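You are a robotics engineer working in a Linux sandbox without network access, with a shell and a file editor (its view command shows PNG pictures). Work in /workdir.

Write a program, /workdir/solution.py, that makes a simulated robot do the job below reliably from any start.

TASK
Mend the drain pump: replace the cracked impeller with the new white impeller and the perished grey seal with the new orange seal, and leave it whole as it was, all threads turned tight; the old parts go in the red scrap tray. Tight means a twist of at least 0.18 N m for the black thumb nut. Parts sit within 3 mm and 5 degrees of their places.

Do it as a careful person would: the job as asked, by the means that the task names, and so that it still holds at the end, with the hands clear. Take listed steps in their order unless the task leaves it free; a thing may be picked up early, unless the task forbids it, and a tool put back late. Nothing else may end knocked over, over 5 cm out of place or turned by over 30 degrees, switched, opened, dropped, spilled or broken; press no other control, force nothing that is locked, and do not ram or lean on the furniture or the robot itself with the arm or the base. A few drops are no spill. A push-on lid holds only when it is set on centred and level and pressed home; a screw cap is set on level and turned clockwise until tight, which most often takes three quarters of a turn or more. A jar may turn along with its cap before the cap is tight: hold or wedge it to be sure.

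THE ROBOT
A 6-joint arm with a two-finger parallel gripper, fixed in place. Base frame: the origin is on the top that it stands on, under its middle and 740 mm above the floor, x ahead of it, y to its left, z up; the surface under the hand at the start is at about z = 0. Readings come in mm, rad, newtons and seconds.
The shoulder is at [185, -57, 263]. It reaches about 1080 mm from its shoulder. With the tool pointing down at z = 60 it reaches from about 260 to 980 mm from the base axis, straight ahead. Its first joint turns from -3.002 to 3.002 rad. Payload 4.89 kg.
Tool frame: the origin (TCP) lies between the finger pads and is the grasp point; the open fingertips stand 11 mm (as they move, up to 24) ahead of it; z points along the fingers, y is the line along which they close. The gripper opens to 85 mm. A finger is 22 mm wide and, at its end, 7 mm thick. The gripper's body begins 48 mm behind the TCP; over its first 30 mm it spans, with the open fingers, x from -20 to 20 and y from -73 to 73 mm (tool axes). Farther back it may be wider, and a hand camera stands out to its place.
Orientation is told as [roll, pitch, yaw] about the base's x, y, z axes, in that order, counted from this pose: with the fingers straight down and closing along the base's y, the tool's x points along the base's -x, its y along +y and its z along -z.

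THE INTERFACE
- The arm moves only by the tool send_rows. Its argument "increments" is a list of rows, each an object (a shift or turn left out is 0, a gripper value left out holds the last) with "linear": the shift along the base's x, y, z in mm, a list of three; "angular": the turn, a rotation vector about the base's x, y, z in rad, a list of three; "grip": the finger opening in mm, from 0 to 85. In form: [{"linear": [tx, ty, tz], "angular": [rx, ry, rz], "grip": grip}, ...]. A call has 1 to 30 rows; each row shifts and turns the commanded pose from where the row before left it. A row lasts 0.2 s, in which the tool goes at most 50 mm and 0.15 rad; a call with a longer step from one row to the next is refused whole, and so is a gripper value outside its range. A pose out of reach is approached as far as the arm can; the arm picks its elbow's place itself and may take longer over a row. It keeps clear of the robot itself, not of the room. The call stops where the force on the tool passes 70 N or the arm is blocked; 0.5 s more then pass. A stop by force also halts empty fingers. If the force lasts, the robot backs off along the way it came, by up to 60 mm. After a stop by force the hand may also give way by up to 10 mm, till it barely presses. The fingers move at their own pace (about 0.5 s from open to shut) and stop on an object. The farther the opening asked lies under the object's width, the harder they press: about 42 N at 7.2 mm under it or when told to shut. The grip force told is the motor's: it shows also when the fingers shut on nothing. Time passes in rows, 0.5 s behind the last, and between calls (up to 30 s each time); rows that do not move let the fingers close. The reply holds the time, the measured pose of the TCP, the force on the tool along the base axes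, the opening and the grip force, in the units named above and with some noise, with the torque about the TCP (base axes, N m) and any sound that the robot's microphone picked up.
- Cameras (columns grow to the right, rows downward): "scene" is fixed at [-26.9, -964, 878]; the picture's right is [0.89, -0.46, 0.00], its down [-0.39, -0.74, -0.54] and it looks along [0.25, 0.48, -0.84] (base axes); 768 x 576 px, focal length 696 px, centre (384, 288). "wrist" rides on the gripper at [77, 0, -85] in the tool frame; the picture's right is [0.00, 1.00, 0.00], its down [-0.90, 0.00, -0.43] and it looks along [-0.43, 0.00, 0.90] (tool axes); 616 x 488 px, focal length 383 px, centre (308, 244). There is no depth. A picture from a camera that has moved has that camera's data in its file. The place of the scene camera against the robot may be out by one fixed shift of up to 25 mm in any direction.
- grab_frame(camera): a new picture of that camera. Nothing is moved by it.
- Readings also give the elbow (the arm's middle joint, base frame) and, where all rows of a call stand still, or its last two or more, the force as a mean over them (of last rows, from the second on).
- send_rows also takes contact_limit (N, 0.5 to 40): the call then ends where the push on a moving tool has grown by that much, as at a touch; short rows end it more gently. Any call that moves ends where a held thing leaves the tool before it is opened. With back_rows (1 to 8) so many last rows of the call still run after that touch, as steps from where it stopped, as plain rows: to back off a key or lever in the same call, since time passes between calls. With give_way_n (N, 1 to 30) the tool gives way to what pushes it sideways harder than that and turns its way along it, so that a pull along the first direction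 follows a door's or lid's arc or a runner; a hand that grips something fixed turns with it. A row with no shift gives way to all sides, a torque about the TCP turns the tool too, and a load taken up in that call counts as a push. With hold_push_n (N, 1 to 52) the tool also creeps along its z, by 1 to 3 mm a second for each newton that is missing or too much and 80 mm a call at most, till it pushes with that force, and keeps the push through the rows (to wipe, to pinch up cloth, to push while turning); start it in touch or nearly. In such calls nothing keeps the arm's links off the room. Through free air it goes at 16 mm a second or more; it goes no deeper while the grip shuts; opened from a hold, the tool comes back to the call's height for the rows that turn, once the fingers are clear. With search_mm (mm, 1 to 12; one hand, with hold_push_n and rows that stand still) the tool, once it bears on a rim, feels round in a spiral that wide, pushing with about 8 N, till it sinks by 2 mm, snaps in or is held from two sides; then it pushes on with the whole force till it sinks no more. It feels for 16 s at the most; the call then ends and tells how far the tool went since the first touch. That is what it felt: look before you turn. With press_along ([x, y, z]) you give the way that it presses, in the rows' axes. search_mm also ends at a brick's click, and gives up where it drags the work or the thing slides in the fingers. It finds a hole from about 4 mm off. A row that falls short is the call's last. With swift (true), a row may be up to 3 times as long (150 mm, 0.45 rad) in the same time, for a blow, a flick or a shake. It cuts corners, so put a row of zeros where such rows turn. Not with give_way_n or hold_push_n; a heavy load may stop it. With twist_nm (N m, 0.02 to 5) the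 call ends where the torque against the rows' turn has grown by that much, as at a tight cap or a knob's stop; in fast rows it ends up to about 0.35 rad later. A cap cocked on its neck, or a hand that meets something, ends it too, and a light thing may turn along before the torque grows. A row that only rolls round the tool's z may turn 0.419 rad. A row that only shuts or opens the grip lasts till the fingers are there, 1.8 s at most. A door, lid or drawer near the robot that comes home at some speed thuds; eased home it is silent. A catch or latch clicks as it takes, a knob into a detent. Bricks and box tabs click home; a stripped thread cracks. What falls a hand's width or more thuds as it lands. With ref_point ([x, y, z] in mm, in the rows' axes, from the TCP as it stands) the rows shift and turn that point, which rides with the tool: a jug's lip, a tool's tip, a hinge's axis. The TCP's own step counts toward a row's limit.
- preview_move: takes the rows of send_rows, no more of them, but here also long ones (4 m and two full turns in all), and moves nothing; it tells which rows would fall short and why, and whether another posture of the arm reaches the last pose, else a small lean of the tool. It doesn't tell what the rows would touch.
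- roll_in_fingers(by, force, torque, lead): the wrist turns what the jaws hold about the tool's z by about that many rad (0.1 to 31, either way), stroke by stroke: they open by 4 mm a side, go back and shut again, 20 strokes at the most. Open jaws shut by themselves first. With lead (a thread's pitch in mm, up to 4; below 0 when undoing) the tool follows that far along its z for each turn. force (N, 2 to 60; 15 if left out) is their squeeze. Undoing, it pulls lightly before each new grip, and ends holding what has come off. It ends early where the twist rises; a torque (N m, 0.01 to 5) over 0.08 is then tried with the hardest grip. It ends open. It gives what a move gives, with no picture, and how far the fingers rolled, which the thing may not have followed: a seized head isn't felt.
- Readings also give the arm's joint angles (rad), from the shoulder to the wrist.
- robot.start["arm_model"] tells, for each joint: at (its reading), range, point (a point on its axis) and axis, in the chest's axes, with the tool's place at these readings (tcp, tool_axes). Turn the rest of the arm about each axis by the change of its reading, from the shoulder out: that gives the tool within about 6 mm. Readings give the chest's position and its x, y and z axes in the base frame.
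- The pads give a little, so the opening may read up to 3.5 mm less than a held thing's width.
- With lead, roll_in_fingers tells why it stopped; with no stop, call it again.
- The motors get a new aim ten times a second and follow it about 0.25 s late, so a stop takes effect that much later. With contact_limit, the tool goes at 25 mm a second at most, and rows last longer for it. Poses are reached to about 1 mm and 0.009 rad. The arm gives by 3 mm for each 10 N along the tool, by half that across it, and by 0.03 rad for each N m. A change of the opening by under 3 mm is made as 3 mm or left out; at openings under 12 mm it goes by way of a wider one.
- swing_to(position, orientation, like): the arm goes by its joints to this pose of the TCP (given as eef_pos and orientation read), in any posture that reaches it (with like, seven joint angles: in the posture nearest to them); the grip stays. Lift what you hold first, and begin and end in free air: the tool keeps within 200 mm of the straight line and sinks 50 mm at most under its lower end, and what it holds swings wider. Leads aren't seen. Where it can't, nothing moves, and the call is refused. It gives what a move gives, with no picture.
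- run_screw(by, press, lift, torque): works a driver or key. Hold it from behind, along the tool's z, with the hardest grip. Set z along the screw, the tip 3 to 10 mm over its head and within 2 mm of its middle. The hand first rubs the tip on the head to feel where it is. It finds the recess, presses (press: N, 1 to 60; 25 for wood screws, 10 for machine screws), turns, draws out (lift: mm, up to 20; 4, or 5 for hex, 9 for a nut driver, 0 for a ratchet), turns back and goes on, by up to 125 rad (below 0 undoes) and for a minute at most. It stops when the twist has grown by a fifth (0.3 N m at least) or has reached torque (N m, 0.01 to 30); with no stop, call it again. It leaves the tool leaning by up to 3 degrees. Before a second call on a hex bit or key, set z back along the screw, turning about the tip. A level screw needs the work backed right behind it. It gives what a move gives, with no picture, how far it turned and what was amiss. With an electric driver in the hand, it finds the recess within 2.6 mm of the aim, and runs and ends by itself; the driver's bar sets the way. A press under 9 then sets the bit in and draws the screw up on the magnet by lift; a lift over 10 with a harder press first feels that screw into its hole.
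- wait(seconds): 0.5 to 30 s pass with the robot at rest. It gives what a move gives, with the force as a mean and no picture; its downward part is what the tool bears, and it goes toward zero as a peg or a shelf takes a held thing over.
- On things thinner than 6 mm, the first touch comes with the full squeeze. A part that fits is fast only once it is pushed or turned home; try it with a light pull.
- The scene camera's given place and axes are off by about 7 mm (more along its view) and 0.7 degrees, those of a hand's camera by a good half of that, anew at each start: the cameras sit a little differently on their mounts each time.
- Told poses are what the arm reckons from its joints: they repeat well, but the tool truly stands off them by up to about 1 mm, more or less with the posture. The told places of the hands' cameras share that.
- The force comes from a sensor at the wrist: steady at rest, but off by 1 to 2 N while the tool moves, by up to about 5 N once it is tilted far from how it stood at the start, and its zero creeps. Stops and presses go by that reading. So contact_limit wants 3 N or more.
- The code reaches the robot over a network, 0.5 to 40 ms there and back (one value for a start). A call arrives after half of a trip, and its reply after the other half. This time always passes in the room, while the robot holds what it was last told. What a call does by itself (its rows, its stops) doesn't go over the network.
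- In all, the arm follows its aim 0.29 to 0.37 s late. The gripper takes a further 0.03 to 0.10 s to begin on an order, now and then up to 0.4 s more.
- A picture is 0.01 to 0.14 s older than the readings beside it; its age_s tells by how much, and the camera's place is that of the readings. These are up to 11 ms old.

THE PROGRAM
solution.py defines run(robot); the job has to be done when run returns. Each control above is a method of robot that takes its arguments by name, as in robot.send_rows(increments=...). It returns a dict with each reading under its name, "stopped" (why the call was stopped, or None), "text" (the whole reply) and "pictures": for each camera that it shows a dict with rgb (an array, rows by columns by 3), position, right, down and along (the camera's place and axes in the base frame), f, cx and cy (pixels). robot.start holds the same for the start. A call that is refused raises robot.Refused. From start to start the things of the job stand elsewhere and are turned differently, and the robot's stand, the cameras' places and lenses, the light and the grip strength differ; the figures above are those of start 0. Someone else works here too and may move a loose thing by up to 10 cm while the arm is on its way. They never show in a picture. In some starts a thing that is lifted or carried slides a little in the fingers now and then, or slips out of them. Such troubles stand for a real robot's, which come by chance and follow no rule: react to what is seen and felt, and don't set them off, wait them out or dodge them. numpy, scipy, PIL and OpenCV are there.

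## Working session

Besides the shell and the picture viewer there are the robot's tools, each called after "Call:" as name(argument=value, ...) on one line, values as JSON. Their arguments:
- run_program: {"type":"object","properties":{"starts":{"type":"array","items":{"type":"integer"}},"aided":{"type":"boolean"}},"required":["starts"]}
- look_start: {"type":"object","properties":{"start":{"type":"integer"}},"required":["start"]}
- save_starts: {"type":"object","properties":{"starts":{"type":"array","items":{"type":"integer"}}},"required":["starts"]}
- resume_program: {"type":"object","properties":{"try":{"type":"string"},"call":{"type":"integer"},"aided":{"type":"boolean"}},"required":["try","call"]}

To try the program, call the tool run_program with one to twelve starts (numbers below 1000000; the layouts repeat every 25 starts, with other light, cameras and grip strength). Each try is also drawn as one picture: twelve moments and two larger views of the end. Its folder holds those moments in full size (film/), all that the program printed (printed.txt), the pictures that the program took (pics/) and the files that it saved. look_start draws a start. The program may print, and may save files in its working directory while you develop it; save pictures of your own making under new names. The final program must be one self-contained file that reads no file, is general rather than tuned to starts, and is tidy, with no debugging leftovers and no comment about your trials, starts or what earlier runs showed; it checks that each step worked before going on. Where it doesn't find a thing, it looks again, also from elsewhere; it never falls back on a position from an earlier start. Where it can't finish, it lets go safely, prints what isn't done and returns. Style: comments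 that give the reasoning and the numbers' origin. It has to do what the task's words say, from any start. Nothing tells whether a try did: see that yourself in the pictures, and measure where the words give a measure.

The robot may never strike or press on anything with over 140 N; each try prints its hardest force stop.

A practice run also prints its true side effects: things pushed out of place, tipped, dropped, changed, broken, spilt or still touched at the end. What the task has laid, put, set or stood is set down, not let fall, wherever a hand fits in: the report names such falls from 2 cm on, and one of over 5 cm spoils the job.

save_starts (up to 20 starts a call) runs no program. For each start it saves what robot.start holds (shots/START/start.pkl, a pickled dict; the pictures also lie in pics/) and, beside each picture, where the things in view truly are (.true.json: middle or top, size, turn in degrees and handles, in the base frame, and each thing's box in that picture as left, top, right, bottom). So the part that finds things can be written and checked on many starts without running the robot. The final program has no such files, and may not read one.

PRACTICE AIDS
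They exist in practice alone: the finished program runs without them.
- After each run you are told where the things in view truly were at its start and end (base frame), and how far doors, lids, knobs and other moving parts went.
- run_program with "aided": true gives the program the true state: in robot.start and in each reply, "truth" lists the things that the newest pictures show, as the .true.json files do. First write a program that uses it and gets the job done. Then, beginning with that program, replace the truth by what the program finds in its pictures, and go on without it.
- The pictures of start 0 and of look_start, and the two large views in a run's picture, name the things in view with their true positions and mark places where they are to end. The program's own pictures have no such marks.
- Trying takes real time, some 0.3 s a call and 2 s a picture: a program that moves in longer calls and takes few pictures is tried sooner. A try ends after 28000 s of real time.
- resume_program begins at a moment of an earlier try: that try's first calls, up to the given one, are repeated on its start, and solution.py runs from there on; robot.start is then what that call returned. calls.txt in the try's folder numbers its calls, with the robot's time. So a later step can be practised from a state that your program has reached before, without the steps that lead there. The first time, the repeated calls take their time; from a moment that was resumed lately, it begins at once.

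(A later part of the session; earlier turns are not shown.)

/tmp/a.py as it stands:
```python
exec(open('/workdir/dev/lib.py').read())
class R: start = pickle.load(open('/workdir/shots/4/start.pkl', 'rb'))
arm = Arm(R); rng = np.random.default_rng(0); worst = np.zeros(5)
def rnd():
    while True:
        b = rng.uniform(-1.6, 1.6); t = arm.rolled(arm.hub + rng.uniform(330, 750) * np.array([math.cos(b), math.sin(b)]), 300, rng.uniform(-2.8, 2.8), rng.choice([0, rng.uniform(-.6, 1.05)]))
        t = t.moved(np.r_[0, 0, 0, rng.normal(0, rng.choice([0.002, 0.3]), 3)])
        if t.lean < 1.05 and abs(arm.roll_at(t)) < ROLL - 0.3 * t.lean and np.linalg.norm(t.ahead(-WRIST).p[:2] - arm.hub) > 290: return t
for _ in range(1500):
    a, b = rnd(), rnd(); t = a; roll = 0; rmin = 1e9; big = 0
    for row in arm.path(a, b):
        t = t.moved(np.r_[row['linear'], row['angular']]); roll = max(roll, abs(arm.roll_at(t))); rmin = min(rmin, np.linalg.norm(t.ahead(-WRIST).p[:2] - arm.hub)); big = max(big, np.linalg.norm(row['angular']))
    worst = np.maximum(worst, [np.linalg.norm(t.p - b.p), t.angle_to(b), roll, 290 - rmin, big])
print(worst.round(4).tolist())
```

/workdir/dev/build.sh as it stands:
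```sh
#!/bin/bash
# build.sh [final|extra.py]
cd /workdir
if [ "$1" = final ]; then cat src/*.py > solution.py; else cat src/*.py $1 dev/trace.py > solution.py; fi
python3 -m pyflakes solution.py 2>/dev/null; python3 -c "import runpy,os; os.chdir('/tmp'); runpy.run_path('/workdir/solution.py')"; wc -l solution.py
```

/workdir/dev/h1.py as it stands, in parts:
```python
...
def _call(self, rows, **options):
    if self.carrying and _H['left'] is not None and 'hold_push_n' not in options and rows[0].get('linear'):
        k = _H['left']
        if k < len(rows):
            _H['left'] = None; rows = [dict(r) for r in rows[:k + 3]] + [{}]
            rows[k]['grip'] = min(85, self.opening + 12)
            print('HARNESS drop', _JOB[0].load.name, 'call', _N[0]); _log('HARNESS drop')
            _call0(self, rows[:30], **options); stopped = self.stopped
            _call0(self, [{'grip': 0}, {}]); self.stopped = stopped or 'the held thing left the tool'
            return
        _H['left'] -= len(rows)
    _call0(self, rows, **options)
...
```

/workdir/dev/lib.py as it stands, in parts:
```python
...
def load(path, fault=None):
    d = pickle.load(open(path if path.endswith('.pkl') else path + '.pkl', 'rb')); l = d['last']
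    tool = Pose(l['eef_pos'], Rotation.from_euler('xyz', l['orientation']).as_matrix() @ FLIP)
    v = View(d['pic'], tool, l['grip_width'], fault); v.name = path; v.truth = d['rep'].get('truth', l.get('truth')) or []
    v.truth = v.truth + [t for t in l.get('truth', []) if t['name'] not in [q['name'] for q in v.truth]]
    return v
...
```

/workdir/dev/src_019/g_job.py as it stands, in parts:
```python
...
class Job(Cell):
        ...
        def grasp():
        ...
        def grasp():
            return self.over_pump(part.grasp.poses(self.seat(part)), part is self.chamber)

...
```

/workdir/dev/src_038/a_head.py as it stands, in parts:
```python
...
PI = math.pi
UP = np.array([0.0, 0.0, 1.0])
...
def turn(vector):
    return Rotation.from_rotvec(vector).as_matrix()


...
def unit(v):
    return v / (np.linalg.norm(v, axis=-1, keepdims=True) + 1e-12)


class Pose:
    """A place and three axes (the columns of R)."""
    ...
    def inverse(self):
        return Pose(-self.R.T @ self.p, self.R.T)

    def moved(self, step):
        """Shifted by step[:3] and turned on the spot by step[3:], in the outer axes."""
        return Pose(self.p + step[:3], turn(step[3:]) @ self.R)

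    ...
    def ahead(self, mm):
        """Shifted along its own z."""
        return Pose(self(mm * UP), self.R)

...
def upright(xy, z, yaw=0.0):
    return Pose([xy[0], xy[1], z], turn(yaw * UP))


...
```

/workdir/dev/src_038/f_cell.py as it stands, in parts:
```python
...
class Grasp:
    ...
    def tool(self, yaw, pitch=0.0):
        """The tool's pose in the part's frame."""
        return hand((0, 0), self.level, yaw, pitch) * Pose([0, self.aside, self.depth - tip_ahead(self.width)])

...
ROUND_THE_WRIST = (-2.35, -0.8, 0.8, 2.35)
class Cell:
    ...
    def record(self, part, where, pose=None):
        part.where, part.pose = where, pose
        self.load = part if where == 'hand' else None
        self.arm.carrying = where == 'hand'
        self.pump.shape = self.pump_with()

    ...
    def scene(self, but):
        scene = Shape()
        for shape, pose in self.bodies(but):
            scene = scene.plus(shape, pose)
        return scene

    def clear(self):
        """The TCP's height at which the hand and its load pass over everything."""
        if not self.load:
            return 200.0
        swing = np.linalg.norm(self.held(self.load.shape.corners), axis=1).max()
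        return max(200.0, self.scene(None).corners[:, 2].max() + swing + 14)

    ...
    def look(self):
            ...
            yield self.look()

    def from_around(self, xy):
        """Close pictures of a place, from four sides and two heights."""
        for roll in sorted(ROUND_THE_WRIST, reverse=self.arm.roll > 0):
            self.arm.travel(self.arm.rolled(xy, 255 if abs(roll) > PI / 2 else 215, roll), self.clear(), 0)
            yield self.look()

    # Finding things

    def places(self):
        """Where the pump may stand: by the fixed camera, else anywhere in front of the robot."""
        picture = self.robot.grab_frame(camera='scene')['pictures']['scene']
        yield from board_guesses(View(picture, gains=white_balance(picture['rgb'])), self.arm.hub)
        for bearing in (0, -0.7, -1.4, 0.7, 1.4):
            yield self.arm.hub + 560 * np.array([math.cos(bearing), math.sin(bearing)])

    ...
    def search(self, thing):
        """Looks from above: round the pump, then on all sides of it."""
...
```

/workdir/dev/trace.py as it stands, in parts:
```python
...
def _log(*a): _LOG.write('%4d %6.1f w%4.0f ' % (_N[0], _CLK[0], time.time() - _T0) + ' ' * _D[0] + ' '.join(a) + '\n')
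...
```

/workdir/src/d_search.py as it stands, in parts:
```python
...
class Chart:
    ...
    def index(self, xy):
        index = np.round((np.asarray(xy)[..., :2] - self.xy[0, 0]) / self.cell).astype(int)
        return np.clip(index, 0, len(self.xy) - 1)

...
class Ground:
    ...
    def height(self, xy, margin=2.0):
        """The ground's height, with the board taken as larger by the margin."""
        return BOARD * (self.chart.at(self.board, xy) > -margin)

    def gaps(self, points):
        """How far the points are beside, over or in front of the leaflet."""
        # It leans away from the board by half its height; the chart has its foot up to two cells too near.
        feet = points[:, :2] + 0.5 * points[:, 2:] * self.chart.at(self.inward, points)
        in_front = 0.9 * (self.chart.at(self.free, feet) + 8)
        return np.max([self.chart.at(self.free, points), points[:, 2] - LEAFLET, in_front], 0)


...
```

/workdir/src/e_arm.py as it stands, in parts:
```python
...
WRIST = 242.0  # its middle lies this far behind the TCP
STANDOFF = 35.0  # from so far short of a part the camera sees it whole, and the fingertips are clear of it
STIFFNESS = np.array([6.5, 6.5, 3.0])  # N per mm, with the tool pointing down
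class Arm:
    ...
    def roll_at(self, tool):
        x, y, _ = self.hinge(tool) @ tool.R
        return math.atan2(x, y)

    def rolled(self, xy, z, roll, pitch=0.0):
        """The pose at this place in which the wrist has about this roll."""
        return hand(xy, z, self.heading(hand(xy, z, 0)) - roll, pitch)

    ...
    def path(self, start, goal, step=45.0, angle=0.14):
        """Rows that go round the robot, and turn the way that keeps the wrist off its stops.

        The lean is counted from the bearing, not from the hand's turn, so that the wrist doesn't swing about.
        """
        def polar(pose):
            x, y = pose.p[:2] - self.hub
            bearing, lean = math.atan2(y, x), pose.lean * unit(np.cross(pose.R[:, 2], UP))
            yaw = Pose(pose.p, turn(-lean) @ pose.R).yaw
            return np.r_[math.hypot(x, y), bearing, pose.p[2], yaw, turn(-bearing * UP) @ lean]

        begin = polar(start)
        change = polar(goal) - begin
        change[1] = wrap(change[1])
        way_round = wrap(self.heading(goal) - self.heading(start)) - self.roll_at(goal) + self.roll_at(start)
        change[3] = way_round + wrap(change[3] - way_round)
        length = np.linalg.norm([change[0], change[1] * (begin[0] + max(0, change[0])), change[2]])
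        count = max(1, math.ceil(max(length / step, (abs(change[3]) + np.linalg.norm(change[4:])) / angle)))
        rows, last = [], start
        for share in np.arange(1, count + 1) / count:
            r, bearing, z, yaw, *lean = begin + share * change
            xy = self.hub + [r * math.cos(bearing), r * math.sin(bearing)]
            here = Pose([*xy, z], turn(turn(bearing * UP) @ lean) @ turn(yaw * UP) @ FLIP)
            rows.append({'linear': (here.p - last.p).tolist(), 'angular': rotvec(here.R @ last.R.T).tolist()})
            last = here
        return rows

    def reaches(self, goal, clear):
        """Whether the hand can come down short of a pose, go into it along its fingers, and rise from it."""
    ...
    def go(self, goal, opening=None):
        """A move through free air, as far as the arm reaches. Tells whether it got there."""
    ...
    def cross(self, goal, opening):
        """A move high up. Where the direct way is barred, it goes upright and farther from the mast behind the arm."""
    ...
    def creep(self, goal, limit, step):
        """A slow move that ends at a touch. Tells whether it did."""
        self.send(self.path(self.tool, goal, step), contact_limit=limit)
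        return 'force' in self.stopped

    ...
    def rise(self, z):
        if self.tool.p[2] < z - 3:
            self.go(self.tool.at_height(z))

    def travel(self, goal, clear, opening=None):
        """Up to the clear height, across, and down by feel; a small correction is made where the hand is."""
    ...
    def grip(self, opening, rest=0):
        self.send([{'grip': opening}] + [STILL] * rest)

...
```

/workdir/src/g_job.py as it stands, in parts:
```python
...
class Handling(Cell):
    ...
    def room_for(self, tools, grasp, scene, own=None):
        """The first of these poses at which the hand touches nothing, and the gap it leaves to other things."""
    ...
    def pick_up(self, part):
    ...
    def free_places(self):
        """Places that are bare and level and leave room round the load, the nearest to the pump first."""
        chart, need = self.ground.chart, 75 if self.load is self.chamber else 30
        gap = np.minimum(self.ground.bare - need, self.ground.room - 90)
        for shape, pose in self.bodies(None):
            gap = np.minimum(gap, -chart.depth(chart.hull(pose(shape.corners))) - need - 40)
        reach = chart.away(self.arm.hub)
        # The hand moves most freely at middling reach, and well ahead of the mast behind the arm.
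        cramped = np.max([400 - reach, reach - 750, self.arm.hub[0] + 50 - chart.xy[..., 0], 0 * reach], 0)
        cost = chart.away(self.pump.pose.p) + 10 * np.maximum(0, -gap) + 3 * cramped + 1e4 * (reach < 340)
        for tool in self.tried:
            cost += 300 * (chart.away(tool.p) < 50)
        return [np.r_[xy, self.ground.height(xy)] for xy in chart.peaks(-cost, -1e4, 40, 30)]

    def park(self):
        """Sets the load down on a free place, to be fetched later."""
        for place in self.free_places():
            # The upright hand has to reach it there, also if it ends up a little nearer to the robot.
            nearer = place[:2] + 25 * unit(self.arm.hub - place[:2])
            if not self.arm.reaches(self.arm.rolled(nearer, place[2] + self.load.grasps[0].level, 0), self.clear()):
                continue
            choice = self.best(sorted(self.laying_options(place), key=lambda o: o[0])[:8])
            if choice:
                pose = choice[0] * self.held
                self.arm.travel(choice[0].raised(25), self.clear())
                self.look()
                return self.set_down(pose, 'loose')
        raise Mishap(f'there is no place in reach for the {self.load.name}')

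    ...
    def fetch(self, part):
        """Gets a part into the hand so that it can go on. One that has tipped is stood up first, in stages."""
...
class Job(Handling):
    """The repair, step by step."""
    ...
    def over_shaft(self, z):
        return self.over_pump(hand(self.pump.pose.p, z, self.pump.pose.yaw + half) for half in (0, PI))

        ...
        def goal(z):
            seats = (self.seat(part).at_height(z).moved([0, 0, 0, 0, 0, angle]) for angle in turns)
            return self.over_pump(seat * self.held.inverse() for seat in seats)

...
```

```bash
cd /workdir && python3 - <<'EOF'
p='/workdir/src/e_arm.py'; s=open(p).read()
s=s.replace('''        count = max(1, math.ceil(max(length / step, (abs(change[3]) + np.linalg.norm(change[4:])) / angle)))
''','''        sweep = abs(change[3]) + np.linalg.norm(change[4:]) + abs(change[1]) * max(start.lean, goal.lean)
        count = max(1, math.ceil(max(length / step, sweep / angle)))
''')
open(p,'w').write(s)
EOF
python3 /tmp/a.py; sed -n 278,312p runs/041_start4/calls.txt | tr '\n' ';'; awk '$1>=280 && $1<=310' runs/041_start4/log.txt | grep " \. " | cut -c1-170
cat > dev/x6.py <<'EOF'


import re
def run(robot):
    st = robot.start
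    if 'wrist' not in st.get('pictures', {}): st['pictures'] = robot.grab_frame(camera='wrist')['pictures']
    job = Job(robot); arm = job.arm
    def short(rows):
        r = robot.preview_move(increments=rows).get('would fall short')
        return r and int(re.search(r'\d+', r).group())
    for bearing in (1.06, -1.06, -1.5):
        out = np.array([math.cos(bearing), math.sin(bearing), 0]); side = np.cross(UP, out)
        arm.go(arm.rolled(arm.hub + 450 * unit(arm.tool.p[:2] - arm.hub), 330, 0))
        arm.go(arm.rolled(arm.hub + 450 * out[:2], 330, 0))
        for lean in (0, 0.3, 0.6):
            for z in (30, 100, 150, 200, 250, 300, 350):
                res = []
                for roll in (-2.35, -0.8, 0.8, 2.35):
                    at = lambda r: arm.rolled(arm.hub + r * out[:2], z, roll).moved(np.r_[0, 0, 0, lean * side])
                    rows = arm.path(arm.tool, at(400), 150, 0.7); n = len(rows)
                    rs = list(range(400, 140, -15))
                    for a, b in zip(rs, rs[1:]): rows += arm.path(at(a), at(b), 100, 1)
                    k = short(rows); res.append(rs[max(0, k - n - 1)] if k else 'ok')
                print(bearing, lean, z, res)
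EOF
dev/build.sh dev/x6.py
```

```text
[0.0, 0.0, 3.129, 0.0, 0.1398]
278 467.1 s send_rows;279 472.8 s send_rows;280 472.8 s grab_frame;281 473.9 s send_rows;282 475.3 s send_rows;283 476.9 s send_rows;284 477.9 s send_rows;285 481.4 s send_rows;286 482.1 s send_rows;287 482.2 s grab_frame;288 483.2 s send_rows;289 484.2 s send_rows;290 487.0 s send_rows;291 488.0 s send_rows;292 488.1 s grab_frame;293 491.3 s send_rows;294 491.3 s grab_frame;295 492.4 s send_rows;296 493.4 s send_rows;297 496.4 s send_rows;298 497.2 s send_rows;299 497.2 s grab_frame;300 504.1 s send_rows;301 505.1 s send_rows;302 506.5 s send_rows;303 507.5 s send_rows;304 507.6 s grab_frame;305 510.8 s send_rows;306 510.8 s grab_frame;307 514.0 s send_rows;308 514.0 s grab_frame;309 517.3 s send_rows;310 517.3 s grab_frame;311 522.2 s preview_move;312 522.3 s preview_move; 280  472.8 w1149     . picture wrist
 281  473.9 w1151   . 1r [189.4, 289.2, 75.4] [0.005, -0.002, 1.045] F[0.55, 0.37, 0.9] Tz0.00 g22.8/0 j-0.34   
 282  475.3 w1153   . 4r [189.7, 289.6, 199.6] [0.005, -0.002, 1.045] F[0.3, -0.6, 0.9] Tz0.00 g22.8/0 j-0.34   
 283  476.9 w1155   . 15r [191.6, 288.2, 204.8] [0.005, -0.003, 1.215] F[-0.1, 0.6, 0.5] Tz0.00 g0.0/33 j-0.51   {'out of reach, approached as far as the arm can': "row 2
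 284  477.9 w1157   . 2r [223.7, 271.2, 204.9] [0.002, 0.002, 1.105] F[0.0, 0.1, 1.0] Tz-0.02 g0.0/33 j-0.51   
 285  481.4 w1163   . 14r [240.8, 259.5, 255.0] [-0.003, -0.003, 2.878] F[0.4, -0.6, 0.7] Tz-0.01 g0.0/33 j-2.36   
 286  482.1 w1165   . 2r [229.8, 266.2, 255.0] [-0.002, -0.004, 2.913] F[0.6, -0.2, 0.9] Tz-0.01 g0.0/33 j-2.35   {'out of reach, approached as far as the arm can': "row 
 287  482.1 w1165   . picture wrist
 288  483.2 w1167   . 12r [227.7, 267.7, 250.2] [-0.003, -0.004, 2.752] F[0.4, -0.4, 1.4] Tz0.00 g0.0/33 j-2.18   {'out of reach, approached as far as the arm can': "row 
 289  484.2 w1169   . 2r [253.4, 249.7, 250.5] [0.002, 0.004, 2.651] F[-0.2, -0.2, 1.2] Tz-0.03 g0.0/33 j-2.17   
 290  487.0 w1174   . 11r [241.0, 259.6, 214.8] [-0.003, 0.007, 1.33] F[0.6, -0.5, 1.1] Tz0.02 g0.0/33 j-0.80   
 291  488.0 w1176   . 2r [211.4, 277.2, 215.0] [-0.002, -0.009, 1.425] F[0.5, -0.7, 0.9] Tz0.02 g0.0/33 j-0.80   
 292  488.0 w1176   . picture wrist
 293  491.3 w1182   . 13r [211.3, 277.2, 215.2] [0.0, 0.003, -0.164] F[0.2, -0.1, 0.9] Tz0.00 g0.0/33 j0.79   
 294  491.3 w1183   . picture wrist
 295  492.4 w1185   . 13r [211.3, 277.0, 219.6] [0.0, 0.003, -0.321] F[0.1, -0.7, 1.1] Tz-0.03 g0.0/33 j0.95   {'out of reach, approached as far as the arm can': "row 2 (
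 296  493.4 w1187   . 2r [239.7, 259.3, 219.6] [0.007, 0.0, -0.421] F[0.5, 0.3, 0.9] Tz-0.01 g0.0/33 j0.94   
 297  496.4 w1191   . 12r [241.2, 259.2, 254.7] [-0.004, -0.002, -1.824] F[0.6, 0.0, 0.4] Tz-0.01 g0.0/33 j2.35   
 298  497.2 w1193   . 2r [228.5, 267.3, 254.6] [-0.001, -0.001, -1.778] F[0.7, 0.4, 1.2] Tz-0.01 g0.0/33 j2.35   {'out of reach, approached as far as the arm can': "row 1
 299  497.2 w1193   . picture wrist
 300  504.1 w1210   . 4r [226.3, 264.2, 254.5] [-0.004, -0.002, -1.789] F[0.2, -0.1, 1.2] Tz0.02 g0.0/33 j2.35   {'out of reach, approached as far as the arm can': "row 1
 301  505.1 w1212   . 2r [251.5, 245.3, 254.1] [0.001, 0.005, -1.885] F[0.2, 0.0, 1.2] Tz0.01 g0.0/34 j2.35   
 302  506.5 w1214   . 4r [185.7, 180.8, 254.7] [0.0, -0.002, -2.051] F[0.2, 0.5, 0.8] Tz0.00 g0.0/33 j2.36   
 303  507.5 w1216   . 2r [166.6, 192.6, 255.7] [0.002, -0.004, -1.939] F[0.1, -0.1, 1.1] Tz0.00 g0.0/33 j2.36   
 304  507.5 w1217   . picture wrist
 305  510.8 w1222   . 13r [166.5, 193.1, 215.2] [-0.007, 0.003, -0.382] F[0.2, -0.7, 1.0] Tz-0.02 g0.0/33 j0.80   
 306  510.8 w1223   . picture wrist
 307  514.0 w1228   . 13r [166.6, 193.0, 214.9] [0.006, 0.002, 1.213] F[0.0, -0.6, 0.8] Tz0.01 g0.0/33 j-0.81   
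 308  514.0 w1229   . picture wrist
 309  517.3 w1234   . 13r [166.6, 192.3, 254.4] [0.0, 0.002, 2.761] F[0.2, -0.3, 0.4] Tz0.00 g0.0/33 j-2.35   
 310  517.3 w1235   . picture wrist
1944 solution.py
```

Call:
run_program(starts=[4], aided=true)

```text
start 4: the program ran to its end; ended at 21 s after 258 calls; force stops 0; side effects: none; picture: runs/042_start4/film.png
truly, at the start (base frame, mm): pump motor middle [224.0, 478.0, 70.0], turned 110.0 degrees; new orange seal middle [212.0, 278.0, 15.0], turned 69.0 degrees; grey pump chamber middle [237.0, 482.0, 110.0], turned 110.0 degrees; new white impeller middle [309.0, 310.0, 21.0], turned -157.0 degrees; black thumb nut middle [243.0, 427.0, 126.0], turned 110.0 degrees; black thumb nut middle [205.0, 528.0, 126.0], turned 110.0 degrees; tray top [285.0, 676.0, 13.0], turned 95.0 degrees
truly, at the end (base frame, mm): pump motor middle [224.0, 478.0, 70.0], turned 110.0 degrees; new orange seal middle [212.0, 278.0, 15.0], turned 69.0 degrees; grey pump chamber middle [237.0, 482.0, 110.0], turned 110.0 degrees; new white impeller middle [309.0, 310.0, 21.0], turned -157.0 degrees; black thumb nut middle [243.0, 427.0, 126.0], turned 110.0 degrees; black thumb nut middle [205.0, 528.0, 126.0], turned 110.0 degrees; tray top [285.0, 676.0, 13.0], turned 95.0 degrees
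1.06 0 30 [280, 295, 280, 280]
1.06 0 100 [265, 265, 265, 265]
1.06 0 150 [235, 235, 235, 235]
1.06 0 200 [295, 295, 295, 295]
1.06 0 250 [340, 340, 340, 340]
1.06 0 300 [355, 355, 355, 355]
1.06 0 350 [370, 370, 370, 370]
1.06 0.3 30 [220, 205, 220, 205]
1.06 0.3 100 [205, 190, 205, 190]
1.06 0.3 150 [160, 160, 160, 'ok']
1.06 0.3 200 [235, 235, 235, 235]
1.06 0.3 250 [265, 265, 265, 265]
1.06 0.3 300 [295, 295, 295, 295]
1.06 0.3 350 [310, 310, 310, 295]
1.06 0.6 30 [205, 'ok', 205, 'ok']
1.06 0.6 100 ['ok', 'ok', 'ok', 'ok']
1.06 0.6 150 ['ok', 'ok', 'ok', 'ok']
1.06 0.6 200 ['ok', 'ok', 'ok', 'ok']
1.06 0.6 250 [190, 190, 190, 190]
1.06 0.6 300 [205, 205, 205, 205]
1.06 0.6 350 [220, 220, 220, 220]
-1.06 0 30 [310, 295, 310, 280]
-1.06 0 100 [280, 265, 280, 265]
-1.06 0 150 [235, 235, 235, 235]
-1.06 0 200 [190, 205, 190, 205]
-1.06 0 250 [190, 190, 190, 190]
-1.06 0 300 [190, 190, 190, 190]
-1.06 0 350 ['ok', 160, 'ok', 160]
-1.06 0.3 30 [295, 235, 295, 235]
-1.06 0.3 100 [280, 235, 280, 235]
-1.06 0.3 150 [160, 160, 160, 'ok']
-1.06 0.3 200 [160, 160, 160, 'ok']
-1.06 0.3 250 [160, 'ok', 160, 'ok']
-1.06 0.3 300 ['ok', 'ok', 'ok', 'ok']
-1.06 0.3 350 ['ok', 'ok', 'ok', 'ok']
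-1.06 0.6 30 [280, 220, 280, 220]
-1.06 0.6 100 [190, 235, 190, 235]
-1.06 0.6 150 ['ok', 'ok', 'ok', 160]
-1.06 0.6 200 ['ok', 'ok', 'ok', 160]
-1.06 0.6 250 ['ok', 'ok', 'ok', 160]
-1.06 0.6 300 ['ok', 'ok', 'ok', 160]
-1.06 0.6 350 ['ok', 'ok', 'ok', 160]
-1.5 0 30 [370, 370, 370, 370]
-1.5 0 100 [385, 385, 385, 385]
-1.5 0 150 [385, 385, 385, 385]
-1.5 0 200 [400, 400, 400, 385]
-1.5 0 250 [400, 400, 400, 400]
-1.5 0 300 [400, 400, 400, 400]
-1.5 0 350 [400, 400, 400, 400]
-1.5 0.3 30 [310, 310, 310, 310]
-1.5 0.3 100 [310, 310, 310, 310]
-1.5 0.3 150 [325, 325, 325, 310]
-1.5 0.3 200 [325, 325, 325, 325]
-1.5 0.3 250 [325, 325, 325, 325]
-1.5 0.3 300 [325, 325, 325, 325]
-1.5 0.3 350 [325, 325, 325, 325]
-1.5 0.6 30 [265, 235, 265, 235]
-1.5 0.6 100 [235, 250, 250, 250]
-1.5 0.6 150 [250, 250, 250, 250]
-1.5 0.6 200 [250, 250, 250, 250]
-1.5 0.6 250 [250, 250, 250, 250]
-1.5 0.6 300 [250, 250, 250, 250]
-1.5 0.6 350 [250, 250, 250, 250]
t 18 wall 75 cpu 2 calls 258
```

```bash
cd /workdir && python3 - <<'EOF'
p='/workdir/src/f_cell.py'; s=open(p).read()
old=s[s.index('    def from_around(self, xy):'):s.index("    # Finding things")]
new='''    def from_around(self, xy):
        """Close pictures of a place, from four sides and two heights."""
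        place, out = upright(xy, 0), np.r_[xy[:2] - self.arm.hub, 0]
        # Near the robot's foot the hand leans about the place, so that the wrist stays where it moves freely.
        lean = np.cross(UP, unit(out)) * max(0, CRAMPED - np.linalg.norm(out)) / (215 + WRIST)
        leaning = place.moved([0, 0, 0, *lean]) * place.inverse()
        for roll in sorted(ROUND_THE_WRIST, reverse=self.arm.roll > 0):
            self.arm.travel(leaning * self.arm.rolled(xy, 255 if abs(roll) > PI / 2 else 215, roll), self.clear(), 0)
            yield self.look()

'''
s=s.replace(old,new); open(p,'w').write(s)
p='/workdir/src/e_arm.py'; s=open(p).read()
s=s.replace("STANDOFF = 35.0", "CRAMPED = 400.0  # with the wrist nearer to its first axis, the arm may meet the mast behind it\nSTANDOFF = 35.0"); open(p,'w').write(s)
p='/workdir/src/g_job.py'; s=open(p).read()
s=s.replace("np.max([400 - reach,", "np.max([CRAMPED - reach,"); open(p,'w').write(s)
EOF
awk 'length>120' src/*.py
cat > /tmp/a.py <<'EOF'
exec(open('/workdir/dev/lib.py').read())
class R: start = pickle.load(open('/workdir/shots/4/start.pkl', 'rb'))
job = Job(R); arm = job.arm
job.look = lambda: None
arm.travel = lambda t, c, o: print(t.p, 'lean %.2f roll %.2f r %.0f' % (t.lean, arm.roll_at(t), np.linalg.norm(t.ahead(-WRIST).p[:2] - arm.hub)))
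for xy in ((167, 193), (140, -140), (300, 100), (300, 400)): list(job.from_around(np.array(xy, float)))
EOF
python3 /tmp/a.py
```

```text
[214.32 278.31 235.6 ] lean 0.39 roll 2.69 r 411
[206.9  264.93 198.64] lean 0.39 roll 1.13 r 395
[206.9  264.93 198.64] lean 0.39 roll -0.47 r 395
[214.32 278.31 235.6 ] lean 0.39 roll -2.01 r 411
[ 203.08 -250.46  221.01] lean 0.52 roll 3.04 r 409
[ 193.18 -233.13  186.34] lean 0.52 roll 1.47 r 389
[ 193.18 -233.13  186.34] lean 0.52 roll -0.13 r 389
[ 203.08 -250.46  221.01] lean 0.52 roll -1.66 r 409
[371.02 129.56 243.12] lean 0.31 roll 2.57 r 410
[359.88 124.92 204.98] lean 0.31 roll 1.01 r 398
[359.88 124.92 204.98] lean 0.31 roll -0.59 r 398
[371.02 129.56 243.12] lean 0.31 roll -2.13 r 410
[300. 400. 255.] lean 0.00 roll 2.35 r 466
[300. 400. 215.] lean 0.00 roll 0.80 r 466
[300. 400. 215.] lean 0.00 roll -0.80 r 466
[300. 400. 255.] lean 0.00 roll -2.35 r 466
```

```bash
cd /workdir && python3 - <<'EOF'
p='/workdir/src/f_cell.py'; s=open(p).read()
old=s[s.index('    def from_around(self, xy):'):s.index("    # Finding things")]
new='''    def from_around(self, xy):
        """Close pictures of a place, from four sides and two heights."""
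        place, out = np.r_[xy[:2], 0], np.r_[xy[:2] - self.arm.hub, 0]
        # Near the robot's foot the wrist stays farther out, and the hand leans toward the place.
        aside = unit(out) * max(0, CRAMPED - np.linalg.norm(out))
        for roll in sorted(ROUND_THE_WRIST, reverse=self.arm.roll > 0):
            back = 255 if abs(roll) > PI / 2 else 215
            axes = turn(np.cross(UP, aside) / (back + WRIST)) @ self.arm.rolled(place + aside, 0, roll).R
            self.arm.travel(Pose(place, axes).ahead(-back), self.clear(), 0)
            yield self.look()

'''
s=s.replace(old,new); open(p,'w').write(s)
EOF
python3 /tmp/a.py; cat > dev/h4.py <<'EOF'


# ---- harness: puts the new parts near the robot's foot, and lets the job fetch them ----
import random
def _shove(self, part, rng):
    arm, was = self.arm, part.pose
    self.pick_up(part); arm.rise(self.clear())
    for k in range(60):
        to = was.p + rng.uniform(80, 100) * turn(rng.uniform(-0.8, 0.8) * (1 + k / 40) * UP) @ np.r_[unit(arm.hub - was.p[:2]), 0]
        out = np.r_[to[:2] - arm.hub, 0]
        if np.linalg.norm(out) < 205 or self.scene(None).gaps(to[None] + 5 * UP)[0] < 45 or self.ground.chart.at(self.ground.bare, to) < 28: continue
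        tool = arm.rolled(to, self.ground.height(to) + 48, rng.uniform(0, 2.3)).moved(np.r_[0, 0, 0, rng.choice([0.3, 0.45]) * np.cross(UP, unit(out))])
        tool.p[:2] += to[:2] - (tool * self.held).p[:2]
        if self.room_for([tool], self.grasp, self.scene(None))[0] and arm.reaches(tool, self.clear()): break
    else:
        print('no place'); return self.park()
    arm.travel(tool.ahead(-STANDOFF), self.clear()); arm.creep(tool, 5, 5)
    self.record(part, 'loose', was); arm.grip(self.grasp.opening + 6, 3); arm.creep(arm.tool.ahead(-STANDOFF), 10, 10)
    arm.travel(arm.rolled(self.pump.pose.p, 220, 0), 200)
    print('HARNESS', part.name, 'r %.0f' % np.linalg.norm(out), 'call', _N[0]); _log('HARNESS drop')
Job.shove = _shove
def _use(self, part):
    self.fetch(part); print('fetched, call', _N[0]); self.arm.travel(self.over_shaft(230), self.clear()); self.park()
Job.use = _use
def _steps(self):
    yield 'find', self.calibrate, ()
    rng = random.Random(repr(self.robot.start['eef_pos']) + str(int(self.robot.start['pictures']['scene']['rgb'].sum())))
    for part in (self.new_impeller, self.new_seal):
        yield 'shove', self.shove, (part, rng)
        yield 'use', self.use, (part,)
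Job.steps = _steps
EOF
dev/build.sh dev/h4.py
```

```text
[210.69 271.76 238.56] lean 0.36 roll 2.37 r 396
[206.9  264.93 198.64] lean 0.39 roll 0.82 r 395
[206.9  264.93 198.64] lean 0.39 roll -0.78 r 395
[210.69 271.76 238.56] lean 0.36 roll -2.33 r 396
[ 198.42 -242.3   226.16] lean 0.48 roll 2.38 r 391
[ 193.18 -233.13  186.34] lean 0.52 roll 0.83 r 389
[ 193.18 -233.13  186.34] lean 0.52 roll -0.77 r 389
[ 198.42 -242.3   226.16] lean 0.48 roll -2.32 r 391
[365.46 127.25 244.94] lean 0.28 roll 2.36 r 398
[359.88 124.92 204.98] lean 0.31 roll 0.81 r 398
[359.88 124.92 204.98] lean 0.31 roll -0.79 r 398
[365.46 127.25 244.94] lean 0.28 roll -2.34 r 398
[300. 400. 255.] lean 0.00 roll 2.35 r 466
[300. 400. 215.] lean 0.00 roll 0.80 r 466
[300. 400. 215.] lean 0.00 roll -0.80 r 466
[300. 400. 255.] lean 0.00 roll -2.35 r 466
1957 solution.py
```

Call:
run_program(starts=[1,2,4,5,6,8,11,14,15,17,18,23], aided=true)

```text
start 1: the program ran to its end; ended at 371 s after 224 calls; force stops 0; side effects: none; picture: runs/043_start1/film.png
truly, at the start (base frame, mm): pump motor middle [267.0, -441.0, 70.0], turned -72.0 degrees; new orange seal middle [396.0, -329.0, 15.0], turned 28.0 degrees; grey pump chamber middle [254.0, -445.0, 110.0], turned -72.0 degrees; new white impeller middle [286.0, -195.0, 21.0], turned 70.0 degrees; black thumb nut middle [250.0, -390.0, 126.0], turned -72.0 degrees; black thumb nut middle [284.0, -492.0, 126.0], turned -72.0 degrees; tray top [298.0, -694.0, 13.0], turned -85.0 degrees; drain pump leaflet middle [593.0, -406.0, 133.0], turned -85.0 degrees; pump repair board middle [329.0, -481.0, 5.0], turned -85.0 degrees
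truly, at the end (base frame, mm): pump motor middle [267.0, -441.0, 70.0], turned -72.0 degrees; new orange seal middle [139.0, -478.0, 6.0], turned 103.0 degrees; grey pump chamber middle [254.0, -445.0, 110.0], turned -72.0 degrees; new white impeller middle [403.0, -430.0, 21.0], turned 30.0 degrees; black thumb nut middle [250.0, -390.0, 126.0], turned -72.0 degrees; black thumb nut middle [284.0, -492.0, 126.0], turned -72.0 degrees; tray top [298.0, -694.0, 13.0], turned -85.0 degrees; pump repair board middle [329.0, -481.0, 5.0], turned -85.0 degrees; red scrap tray middle [298.0, -694.0, 23.0], turned -85.0 degrees
HARNESS new impeller r 205 call 43
Mishap: the picture doesn't show the new impeller.
fetched, call 135
HARNESS new seal r 411 call 173
Mishap: the picture doesn't show the new seal.
fetched, call 206
The pump is mended.
t 371 wall 607 cpu 28 calls 224

start 2: the program ran to its end; ended at 304 s after 174 calls; force stops 0; side effects: none; picture: runs/043_start2/film.png
truly, at the start (base frame, mm): pump motor middle [292.0, -550.0, 70.0], turned -60.0 degrees; new orange seal middle [335.0, -393.0, 15.0], turned -142.0 degrees; grey pump chamber middle [280.0, -557.0, 110.0], turned -60.0 degrees; new white impeller middle [215.0, -262.0, 21.0], turned -56.0 degrees; black thumb nut middle [265.0, -504.0, 126.0], turned -60.0 degrees; black thumb nut middle [319.0, -597.0, 126.0], turned -60.0 degrees; tray top [240.0, -754.0, 13.0], turned -91.0 degrees
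truly, at the end (base frame, mm): pump motor middle [292.0, -550.0, 70.0], turned -60.0 degrees; new orange seal middle [388.0, -451.0, 15.0], turned 126.0 degrees; grey pump chamber middle [280.0, -557.0, 110.0], turned -60.0 degrees; new white impeller middle [213.0, -414.0, 21.0], turned 90.0 degrees; black thumb nut middle [265.0, -504.0, 126.0], turned -60.0 degrees; black thumb nut middle [319.0, -597.0, 126.0], turned -60.0 degrees; cracked impeller middle [292.0, -550.0, 100.0], turned -60.0 degrees; perished grey seal middle [292.0, -550.0, 81.0], turned -60.0 degrees; tray top [240.0, -754.0, 13.0], turned -91.0 degrees; drain pump leaflet middle [575.0, -490.0, 133.0], turned -92.0 degrees; pump repair board middle [294.0, -545.0, 5.0], turned -91.0 degrees
HARNESS new impeller r 319 call 42
Mishap: the picture doesn't show the new impeller.
fetched, call 85
HARNESS new seal r 402 call 123
Mishap: the picture doesn't show the new seal.
fetched, call 156
The pump is mended.
t 304 wall 525 cpu 32 calls 174

start 4: the program ran to its end; ended at 346 s after 206 calls; force stops 0; side effects: none; picture: runs/043_start4/film.png
truly, at the start (base frame, mm): pump motor middle [224.0, 478.0, 70.0], turned 110.0 degrees; new orange seal middle [212.0, 278.0, 15.0], turned 69.0 degrees; grey pump chamber middle [237.0, 482.0, 110.0], turned 110.0 degrees; new white impeller middle [309.0, 310.0, 21.0], turned -157.0 degrees; black thumb nut middle [243.0, 427.0, 126.0], turned 110.0 degrees; black thumb nut middle [205.0, 528.0, 126.0], turned 110.0 degrees; tray top [285.0, 676.0, 13.0], turned 95.0 degrees
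truly, at the end (base frame, mm): pump motor middle [224.0, 478.0, 70.0], turned 110.0 degrees; new orange seal middle [344.0, 341.0, 15.0], turned 25.0 degrees; grey pump chamber middle [237.0, 482.0, 110.0], turned 110.0 degrees; new white impeller middle [156.0, 622.0, 21.0], turned 0.0 degrees; black thumb nut middle [243.0, 427.0, 126.0], turned 110.0 degrees; black thumb nut middle [205.0, 528.0, 126.0], turned 110.0 degrees; tray top [285.0, 676.0, 13.0], turned 95.0 degrees; pump repair board middle [255.0, 462.0, 5.0], turned 95.0 degrees; drain pump leaflet middle [-33.0, 460.0, 133.0], turned 95.0 degrees; red scrap tray middle [285.0, 676.0, 23.0], turned 95.0 degrees
HARNESS new impeller r 324 call 46
Mishap: the picture doesn't show the new impeller.
fetched, call 84
HARNESS new seal r 243 call 127
Mishap: the picture doesn't show the new seal.
fetched, call 185
The pump is mended.
t 346 wall 577 cpu 26 calls 206

start 5: the program ran to its end; ended at 333 s after 188 calls; force stops 0; side effects: none; picture: runs/043_start5/film.png
truly, at the start (base frame, mm): pump motor middle [295.0, -431.0, 70.0], turned -66.0 degrees; new orange seal middle [323.0, -270.0, 15.0], turned -19.0 degrees; grey pump chamber middle [283.0, -436.0, 110.0], turned -66.0 degrees; new white impeller middle [242.0, -281.0, 21.0], turned 1.0 degrees; black thumb nut middle [273.0, -382.0, 126.0], turned -66.0 degrees; black thumb nut middle [318.0, -480.0, 126.0], turned -66.0 degrees; perished grey seal middle [295.0, -431.0, 81.0], turned -66.0 degrees; tray top [299.0, -641.0, 13.0], turned -161.0 degrees; pump repair board middle [332.0, -486.0, 5.0], turned -85.0 degrees
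truly, at the end (base frame, mm): pump motor middle [295.0, -431.0, 70.0], turned -66.0 degrees; new orange seal middle [140.0, -431.0, 6.0], turned -180.0 degrees; grey pump chamber middle [283.0, -436.0, 110.0], turned -66.0 degrees; new white impeller middle [404.0, -352.0, 21.0], turned -60.0 degrees; black thumb nut middle [273.0, -382.0, 126.0], turned -66.0 degrees; black thumb nut middle [318.0, -480.0, 126.0], turned -66.0 degrees; tray top [299.0, -641.0, 13.0], turned -161.0 degrees; pump repair board middle [332.0, -486.0, 5.0], turned -85.0 degrees; red scrap tray middle [299.0, -641.0, 23.0], turned -161.0 degrees
HARNESS new impeller r 255 call 42
Mishap: the picture doesn't show the new impeller.
fetched, call 89
HARNESS new seal r 300 call 128
Mishap: the picture doesn't show the new seal.
fetched, call 170
The pump is mended.
t 333 wall 540 cpu 31 calls 188

start 6: the program ran to its end; ended at 380 s after 223 calls; force stops 0; side effects: none; picture: runs/043_start6/film.png
truly, at the start (base frame, mm): pump motor middle [304.0, -432.0, 70.0], turned -133.0 degrees; new orange seal middle [358.0, -267.0, 15.0], turned 151.0 degrees; grey pump chamber middle [294.0, -423.0, 110.0], turned -133.0 degrees; new white impeller middle [218.0, -256.0, 21.0], turned 110.0 degrees; black thumb nut middle [341.0, -392.0, 126.0], turned -133.0 degrees; black thumb nut middle [267.0, -471.0, 126.0], turned -133.0 degrees; tray top [270.0, -693.0, 13.0], turned -91.0 degrees; red scrap tray middle [270.0, -693.0, 23.0], turned -91.0 degrees; pump repair board middle [322.0, -483.0, 5.0], turned -91.0 degrees
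truly, at the end (base frame, mm): pump motor middle [304.0, -432.0, 70.0], turned -133.0 degrees; new orange seal middle [392.0, -305.0, 15.0], turned -151.0 degrees; grey pump chamber middle [294.0, -423.0, 110.0], turned -133.0 degrees; new white impeller middle [395.0, -527.0, 21.0], turned -120.0 degrees; black thumb nut middle [341.0, -392.0, 126.0], turned -133.0 degrees; black thumb nut middle [267.0, -471.0, 126.0], turned -133.0 degrees; tray top [270.0, -693.0, 13.0], turned -91.0 degrees; drain pump leaflet middle [595.0, -440.0, 133.0], turned -91.0 degrees; pump repair board middle [322.0, -483.0, 5.0], turned -91.0 degrees
HARNESS new impeller r 246 call 42
Mishap: the picture doesn't show the new impeller.
fetched, call 96
HARNESS new seal r 333 call 135
Mishap: the picture doesn't show the new seal.
Mishap: the picture doesn't show the new seal.
fetched, call 205
The pump is mended.
t 380 wall 631 cpu 42 calls 223

start 8: the program ran to its end; ended at 317 s after 185 calls; force stops 0; side effects: none; picture: runs/043_start8/film.png
truly, at the start (base frame, mm): pump motor middle [238.0, -534.0, 70.0], turned -107.0 degrees; new orange seal middle [322.0, -377.0, 15.0], turned 37.0 degrees; grey pump chamber middle [225.0, -530.0, 110.0], turned -107.0 degrees; new white impeller middle [143.0, -309.0, 21.0], turned 140.0 degrees; black thumb nut middle [254.0, -482.0, 126.0], turned -107.0 degrees; black thumb nut middle [222.0, -586.0, 126.0], turned -107.0 degrees; cracked impeller middle [238.0, -534.0, 100.0], turned -107.0 degrees; perished grey seal middle [238.0, -534.0, 81.0], turned -107.0 degrees; tray top [155.0, -746.0, 13.0], turned -93.0 degrees; pump repair board middle [216.0, -539.0, 5.0], turned -93.0 degrees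; drain pump leaflet middle [498.0, -458.0, 133.0], turned -92.0 degrees
truly, at the end (base frame, mm): pump motor middle [238.0, -534.0, 70.0], turned -107.0 degrees; new orange seal middle [265.0, -378.0, 15.0], turned -137.0 degrees; grey pump chamber middle [225.0, -530.0, 110.0], turned -107.0 degrees; new white impeller middle [138.0, -406.0, 21.0], turned 60.0 degrees; black thumb nut middle [254.0, -482.0, 126.0], turned -107.0 degrees; black thumb nut middle [222.0, -586.0, 126.0], turned -107.0 degrees; tray top [155.0, -746.0, 13.0], turned -93.0 degrees; drain pump leaflet middle [498.0, -458.0, 133.0], turned -92.0 degrees; pump repair board middle [216.0, -539.0, 5.0], turned -93.0 degrees
HARNESS new impeller r 246 call 43
Mishap: the picture doesn't show the new impeller.
fetched, call 94
HARNESS new seal r 379 call 133
Mishap: the picture doesn't show the new seal.
fetched, call 167
The pump is mended.
t 317 wall 525 cpu 26 calls 185

start 11: the program ran to its end; ended at 527 s after 382 calls; force stops 0; side effects: none; picture: runs/043_start11/film.png
truly, at the start (base frame, mm): pump motor middle [266.0, -472.0, 70.0], turned -59.0 degrees; new orange seal middle [249.0, -310.0, 15.0], turned -120.0 degrees; grey pump chamber middle [255.0, -478.0, 110.0], turned -59.0 degrees; new white impeller middle [123.0, -332.0, 21.0], turned -37.0 degrees; black thumb nut middle [238.0, -425.0, 126.0], turned -59.0 degrees; black thumb nut middle [294.0, -518.0, 126.0], turned -59.0 degrees; tray top [167.0, -683.0, 13.0], turned -93.0 degrees
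truly, at the end (base frame, mm): pump motor middle [266.0, -472.0, 70.0], turned -59.0 degrees; new orange seal middle [306.0, -631.0, 15.0], turned 18.0 degrees; grey pump chamber middle [255.0, -478.0, 110.0], turned -59.0 degrees; new white impeller middle [338.0, -335.0, 21.0], turned 120.0 degrees; black thumb nut middle [238.0, -425.0, 126.0], turned -59.0 degrees; black thumb nut middle [294.0, -518.0, 126.0], turned -59.0 degrees; cracked impeller middle [266.0, -472.0, 100.0], turned -59.0 degrees; tray top [167.0, -683.0, 13.0], turned -93.0 degrees; drain pump leaflet middle [512.0, -494.0, 133.0], turned -95.0 degrees; red scrap tray middle [167.0, -683.0, 23.0], turned -93.0 degrees; pump repair board middle [228.0, -476.0, 5.0], turned -93.0 degrees
HARNESS new impeller r 244 call 42
Mishap: the picture doesn't show the new impeller.
Mishap: the fingers missed the new impeller.
Mishap: the fingers missed the new impeller.
fetched, call 287
HARNESS new seal r 299 call 325
Mishap: the picture doesn't show the new seal.
fetched, call 364
The pump is mended.
t 527 wall 891 cpu 47 calls 382

start 14: the program ran to its end; ended at 384 s after 236 calls; force stops 0; side effects: none; picture: runs/043_start14/film.png
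truly, at the start (base frame, mm): pump motor middle [536.0, -176.0, 70.0], turned -58.0 degrees; new orange seal middle [490.0, -13.0, 15.0], turned -125.0 degrees; grey pump chamber middle [525.0, -183.0, 110.0], turned -58.0 degrees; new white impeller middle [281.0, -46.0, 21.0], turned -113.0 degrees; black thumb nut middle [508.0, -131.0, 126.0], turned -58.0 degrees; black thumb nut middle [565.0, -222.0, 126.0], turned -58.0 degrees; tray top [431.0, -337.0, 13.0], turned 171.0 degrees; red scrap tray middle [431.0, -337.0, 23.0], turned 171.0 degrees
truly, at the end (base frame, mm): pump motor middle [536.0, -176.0, 70.0], turned -58.0 degrees; new orange seal middle [469.0, -31.0, 15.0], turned -139.0 degrees; grey pump chamber middle [525.0, -183.0, 110.0], turned -58.0 degrees; new white impeller middle [629.0, -304.0, 21.0], turned 150.0 degrees; black thumb nut middle [508.0, -131.0, 126.0], turned -58.0 degrees; black thumb nut middle [565.0, -222.0, 126.0], turned -58.0 degrees; tray top [431.0, -337.0, 13.0], turned 171.0 degrees; drain pump leaflet middle [702.0, -7.0, 133.0], turned -50.0 degrees; pump repair board middle [508.0, -218.0, 5.0], turned -48.0 degrees; red scrap tray middle [431.0, -337.0, 23.0], turned 171.0 degrees
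HARNESS new impeller r 248 call 56
Mishap: the picture doesn't show the new impeller.
fetched, call 119
Mishap: the fingers lost the new seal.
HARNESS new seal r 350 call 180
Mishap: the picture doesn't show the new seal.
fetched, call 218
The pump is mended.
t 384 wall 621 cpu 30 calls 236

start 15: the program ran to its end; ended at 612 s after 391 calls; force stops 0; side effects: none; picture: runs/043_start15/film.png
truly, at the start (base frame, mm): pump motor middle [167.0, -511.0, 70.0], turned -84.0 degrees; new orange seal middle [320.0, -468.0, 15.0], turned 126.0 degrees; grey pump chamber middle [154.0, -512.0, 110.0], turned -84.0 degrees; new white impeller middle [174.0, -244.0, 21.0], turned 98.0 degrees; black thumb nut middle [161.0, -457.0, 126.0], turned -84.0 degrees; black thumb nut middle [174.0, -564.0, 126.0], turned -84.0 degrees; tray top [175.0, -702.0, 13.0], turned -91.0 degrees; red scrap tray middle [175.0, -702.0, 23.0], turned -91.0 degrees; pump repair board middle [230.0, -493.0, 5.0], turned -91.0 degrees
truly, at the end (base frame, mm): pump motor middle [167.0, -511.0, 70.0], turned -84.0 degrees; new orange seal middle [304.0, -523.0, 15.0], turned -27.0 degrees; grey pump chamber middle [154.0, -512.0, 110.0], turned -84.0 degrees; new white impeller middle [267.0, -366.0, 21.0], turned -30.0 degrees; black thumb nut middle [161.0, -457.0, 126.0], turned -84.0 degrees; black thumb nut middle [174.0, -564.0, 126.0], turned -84.0 degrees; cracked impeller middle [167.0, -511.0, 100.0], turned -84.0 degrees; perished grey seal middle [167.0, -511.0, 81.0], turned -84.0 degrees; tray top [175.0, -702.0, 13.0], turned -91.0 degrees; drain pump leaflet middle [516.0, -439.0, 133.0], turned -93.0 degrees; pump repair board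 middle [230.0, -493.0, 5.0], turned -91.0 degrees; red scrap tray middle [175.0, -702.0, 23.0], turned -91.0 degrees
Mishap: the fingers lost the new impeller.
HARNESS new impeller r 241 call 83
Mishap: the picture doesn't show the new impeller.
Mishap: the picture doesn't show the new impeller.
Mishap: the picture doesn't show the new impeller.
Mishap: the picture doesn't show the new impeller.
Mishap: the picture doesn't show the new impeller.
fetched, call 302
HARNESS new seal r 469 call 340
Mishap: the picture doesn't show the new seal.
fetched, call 373
The pump is mended.
t 612 wall 1011 cpu 87 calls 391

start 17: the program ran to its end; ended at 315 s after 182 calls; force stops 0; side effects: none; picture: runs/043_start17/film.png
truly, at the start (base frame, mm): pump motor middle [346.0, -428.0, 70.0], turned -115.0 degrees; new orange seal middle [419.0, -228.0, 15.0], turned 43.0 degrees; grey pump chamber middle [334.0, -423.0, 110.0], turned -115.0 degrees; new white impeller middle [319.0, -199.0, 21.0], turned 173.0 degrees; black thumb nut middle [369.0, -379.0, 126.0], turned -115.0 degrees; black thumb nut middle [323.0, -477.0, 126.0], turned -115.0 degrees; tray top [297.0, -689.0, 13.0], turned -85.0 degrees; red scrap tray middle [297.0, -689.0, 23.0], turned -85.0 degrees
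truly, at the end (base frame, mm): pump motor middle [346.0, -428.0, 70.0], turned -115.0 degrees; new orange seal middle [390.0, -277.0, 15.0], turned 77.0 degrees; grey pump chamber middle [334.0, -423.0, 110.0], turned -115.0 degrees; new white impeller middle [234.0, -356.0, 21.0], turned 0.0 degrees; black thumb nut middle [369.0, -379.0, 126.0], turned -115.0 degrees; black thumb nut middle [323.0, -477.0, 126.0], turned -115.0 degrees; tray top [297.0, -689.0, 13.0], turned -85.0 degrees; drain pump leaflet middle [595.0, -424.0, 133.0], turned -85.0 degrees; pump repair board middle [329.0, -476.0, 5.0], turned -85.0 degrees
HARNESS new impeller r 269 call 43
Mishap: the picture doesn't show the new impeller.
fetched, call 89
HARNESS new seal r 358 call 128
Mishap: the picture doesn't show the new seal.
fetched, call 164
The pump is mended.
t 315 wall 514 cpu 28 calls 182

start 18: the program ran to its end; ended at 371 s after 222 calls; force stops 0; side effects: none; picture: runs/043_start18/film.png
truly, at the start (base frame, mm): pump motor middle [325.0, -405.0, 70.0], turned -106.0 degrees; new orange seal middle [410.0, -201.0, 15.0], turned 89.0 degrees; grey pump chamber middle [312.0, -401.0, 110.0], turned -106.0 degrees; new white impeller middle [296.0, -192.0, 21.0], turned 110.0 degrees; black thumb nut middle [341.0, -353.0, 126.0], turned -106.0 degrees; black thumb nut middle [310.0, -457.0, 126.0], turned -106.0 degrees; tray top [275.0, -672.0, 13.0], turned -86.0 degrees; drain pump leaflet middle [575.0, -409.0, 133.0], turned -86.0 degrees; pump repair board middle [310.0, -458.0, 5.0], turned -86.0 degrees
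truly, at the end (base frame, mm): pump motor middle [325.0, -405.0, 70.0], turned -106.0 degrees; new orange seal middle [372.0, -253.0, 15.0], turned 158.0 degrees; grey pump chamber middle [312.0, -401.0, 110.0], turned -106.0 degrees; new white impeller middle [121.0, -444.0, 12.0], turned -30.0 degrees; black thumb nut middle [341.0, -353.0, 126.0], turned -106.0 degrees; black thumb nut middle [310.0, -457.0, 126.0], turned -106.0 degrees; tray top [275.0, -672.0, 13.0], turned -86.0 degrees; drain pump leaflet middle [575.0, -409.0, 133.0], turned -86.0 degrees; pump repair board middle [310.0, -458.0, 5.0], turned -86.0 degrees
HARNESS new impeller r 233 call 42
Mishap: the picture doesn't show the new impeller.
fetched, call 128
HARNESS new seal r 330 call 166
Mishap: the picture doesn't show the new seal.
fetched, call 204
The pump is mended.
t 371 wall 620 cpu 27 calls 222

start 23: the program ran to its end; ended at 399 s after 223 calls; force stops 0; side effects: none; picture: runs/043_start23/film.png
truly, at the start (base frame, mm): pump motor middle [262.0, -445.0, 70.0], turned -98.0 degrees; new orange seal middle [359.0, -282.0, 15.0], turned -151.0 degrees; grey pump chamber middle [249.0, -443.0, 110.0], turned -98.0 degrees; new white impeller middle [306.0, -154.0, 21.0], turned -22.0 degrees; black thumb nut middle [269.0, -392.0, 126.0], turned -98.0 degrees; black thumb nut middle [255.0, -499.0, 126.0], turned -98.0 degrees; tray top [192.0, -641.0, 13.0], turned -93.0 degrees; drain pump leaflet middle [541.0, -468.0, 133.0], turned -97.0 degrees; pump repair board middle [254.0, -435.0, 5.0], turned -93.0 degrees
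truly, at the end (base frame, mm): pump motor middle [262.0, -445.0, 70.0], turned -98.0 degrees; new orange seal middle [331.0, -606.0, 15.0], turned 165.0 degrees; grey pump chamber middle [249.0, -443.0, 110.0], turned -98.0 degrees; new white impeller middle [118.0, -445.0, 21.0], turned 120.0 degrees; black thumb nut middle [269.0, -392.0, 126.0], turned -98.0 degrees; black thumb nut middle [255.0, -499.0, 126.0], turned -98.0 degrees; tray top [192.0, -641.0, 13.0], turned -93.0 degrees; drain pump leaflet middle [541.0, -468.0, 133.0], turned -97.0 degrees; red scrap tray middle [192.0, -641.0, 23.0], turned -93.0 degrees; pump repair board middle [254.0, -435.0, 5.0], turned -93.0 degrees
HARNESS new impeller r 211 call 43
Mishap: the picture doesn't show the new impeller.
fetched, call 129
HARNESS new seal r 320 call 167
Mishap: the picture doesn't show the new seal.
fetched, call 205
The pump is mended.
t 399 wall 675 cpu 38 calls 223
```

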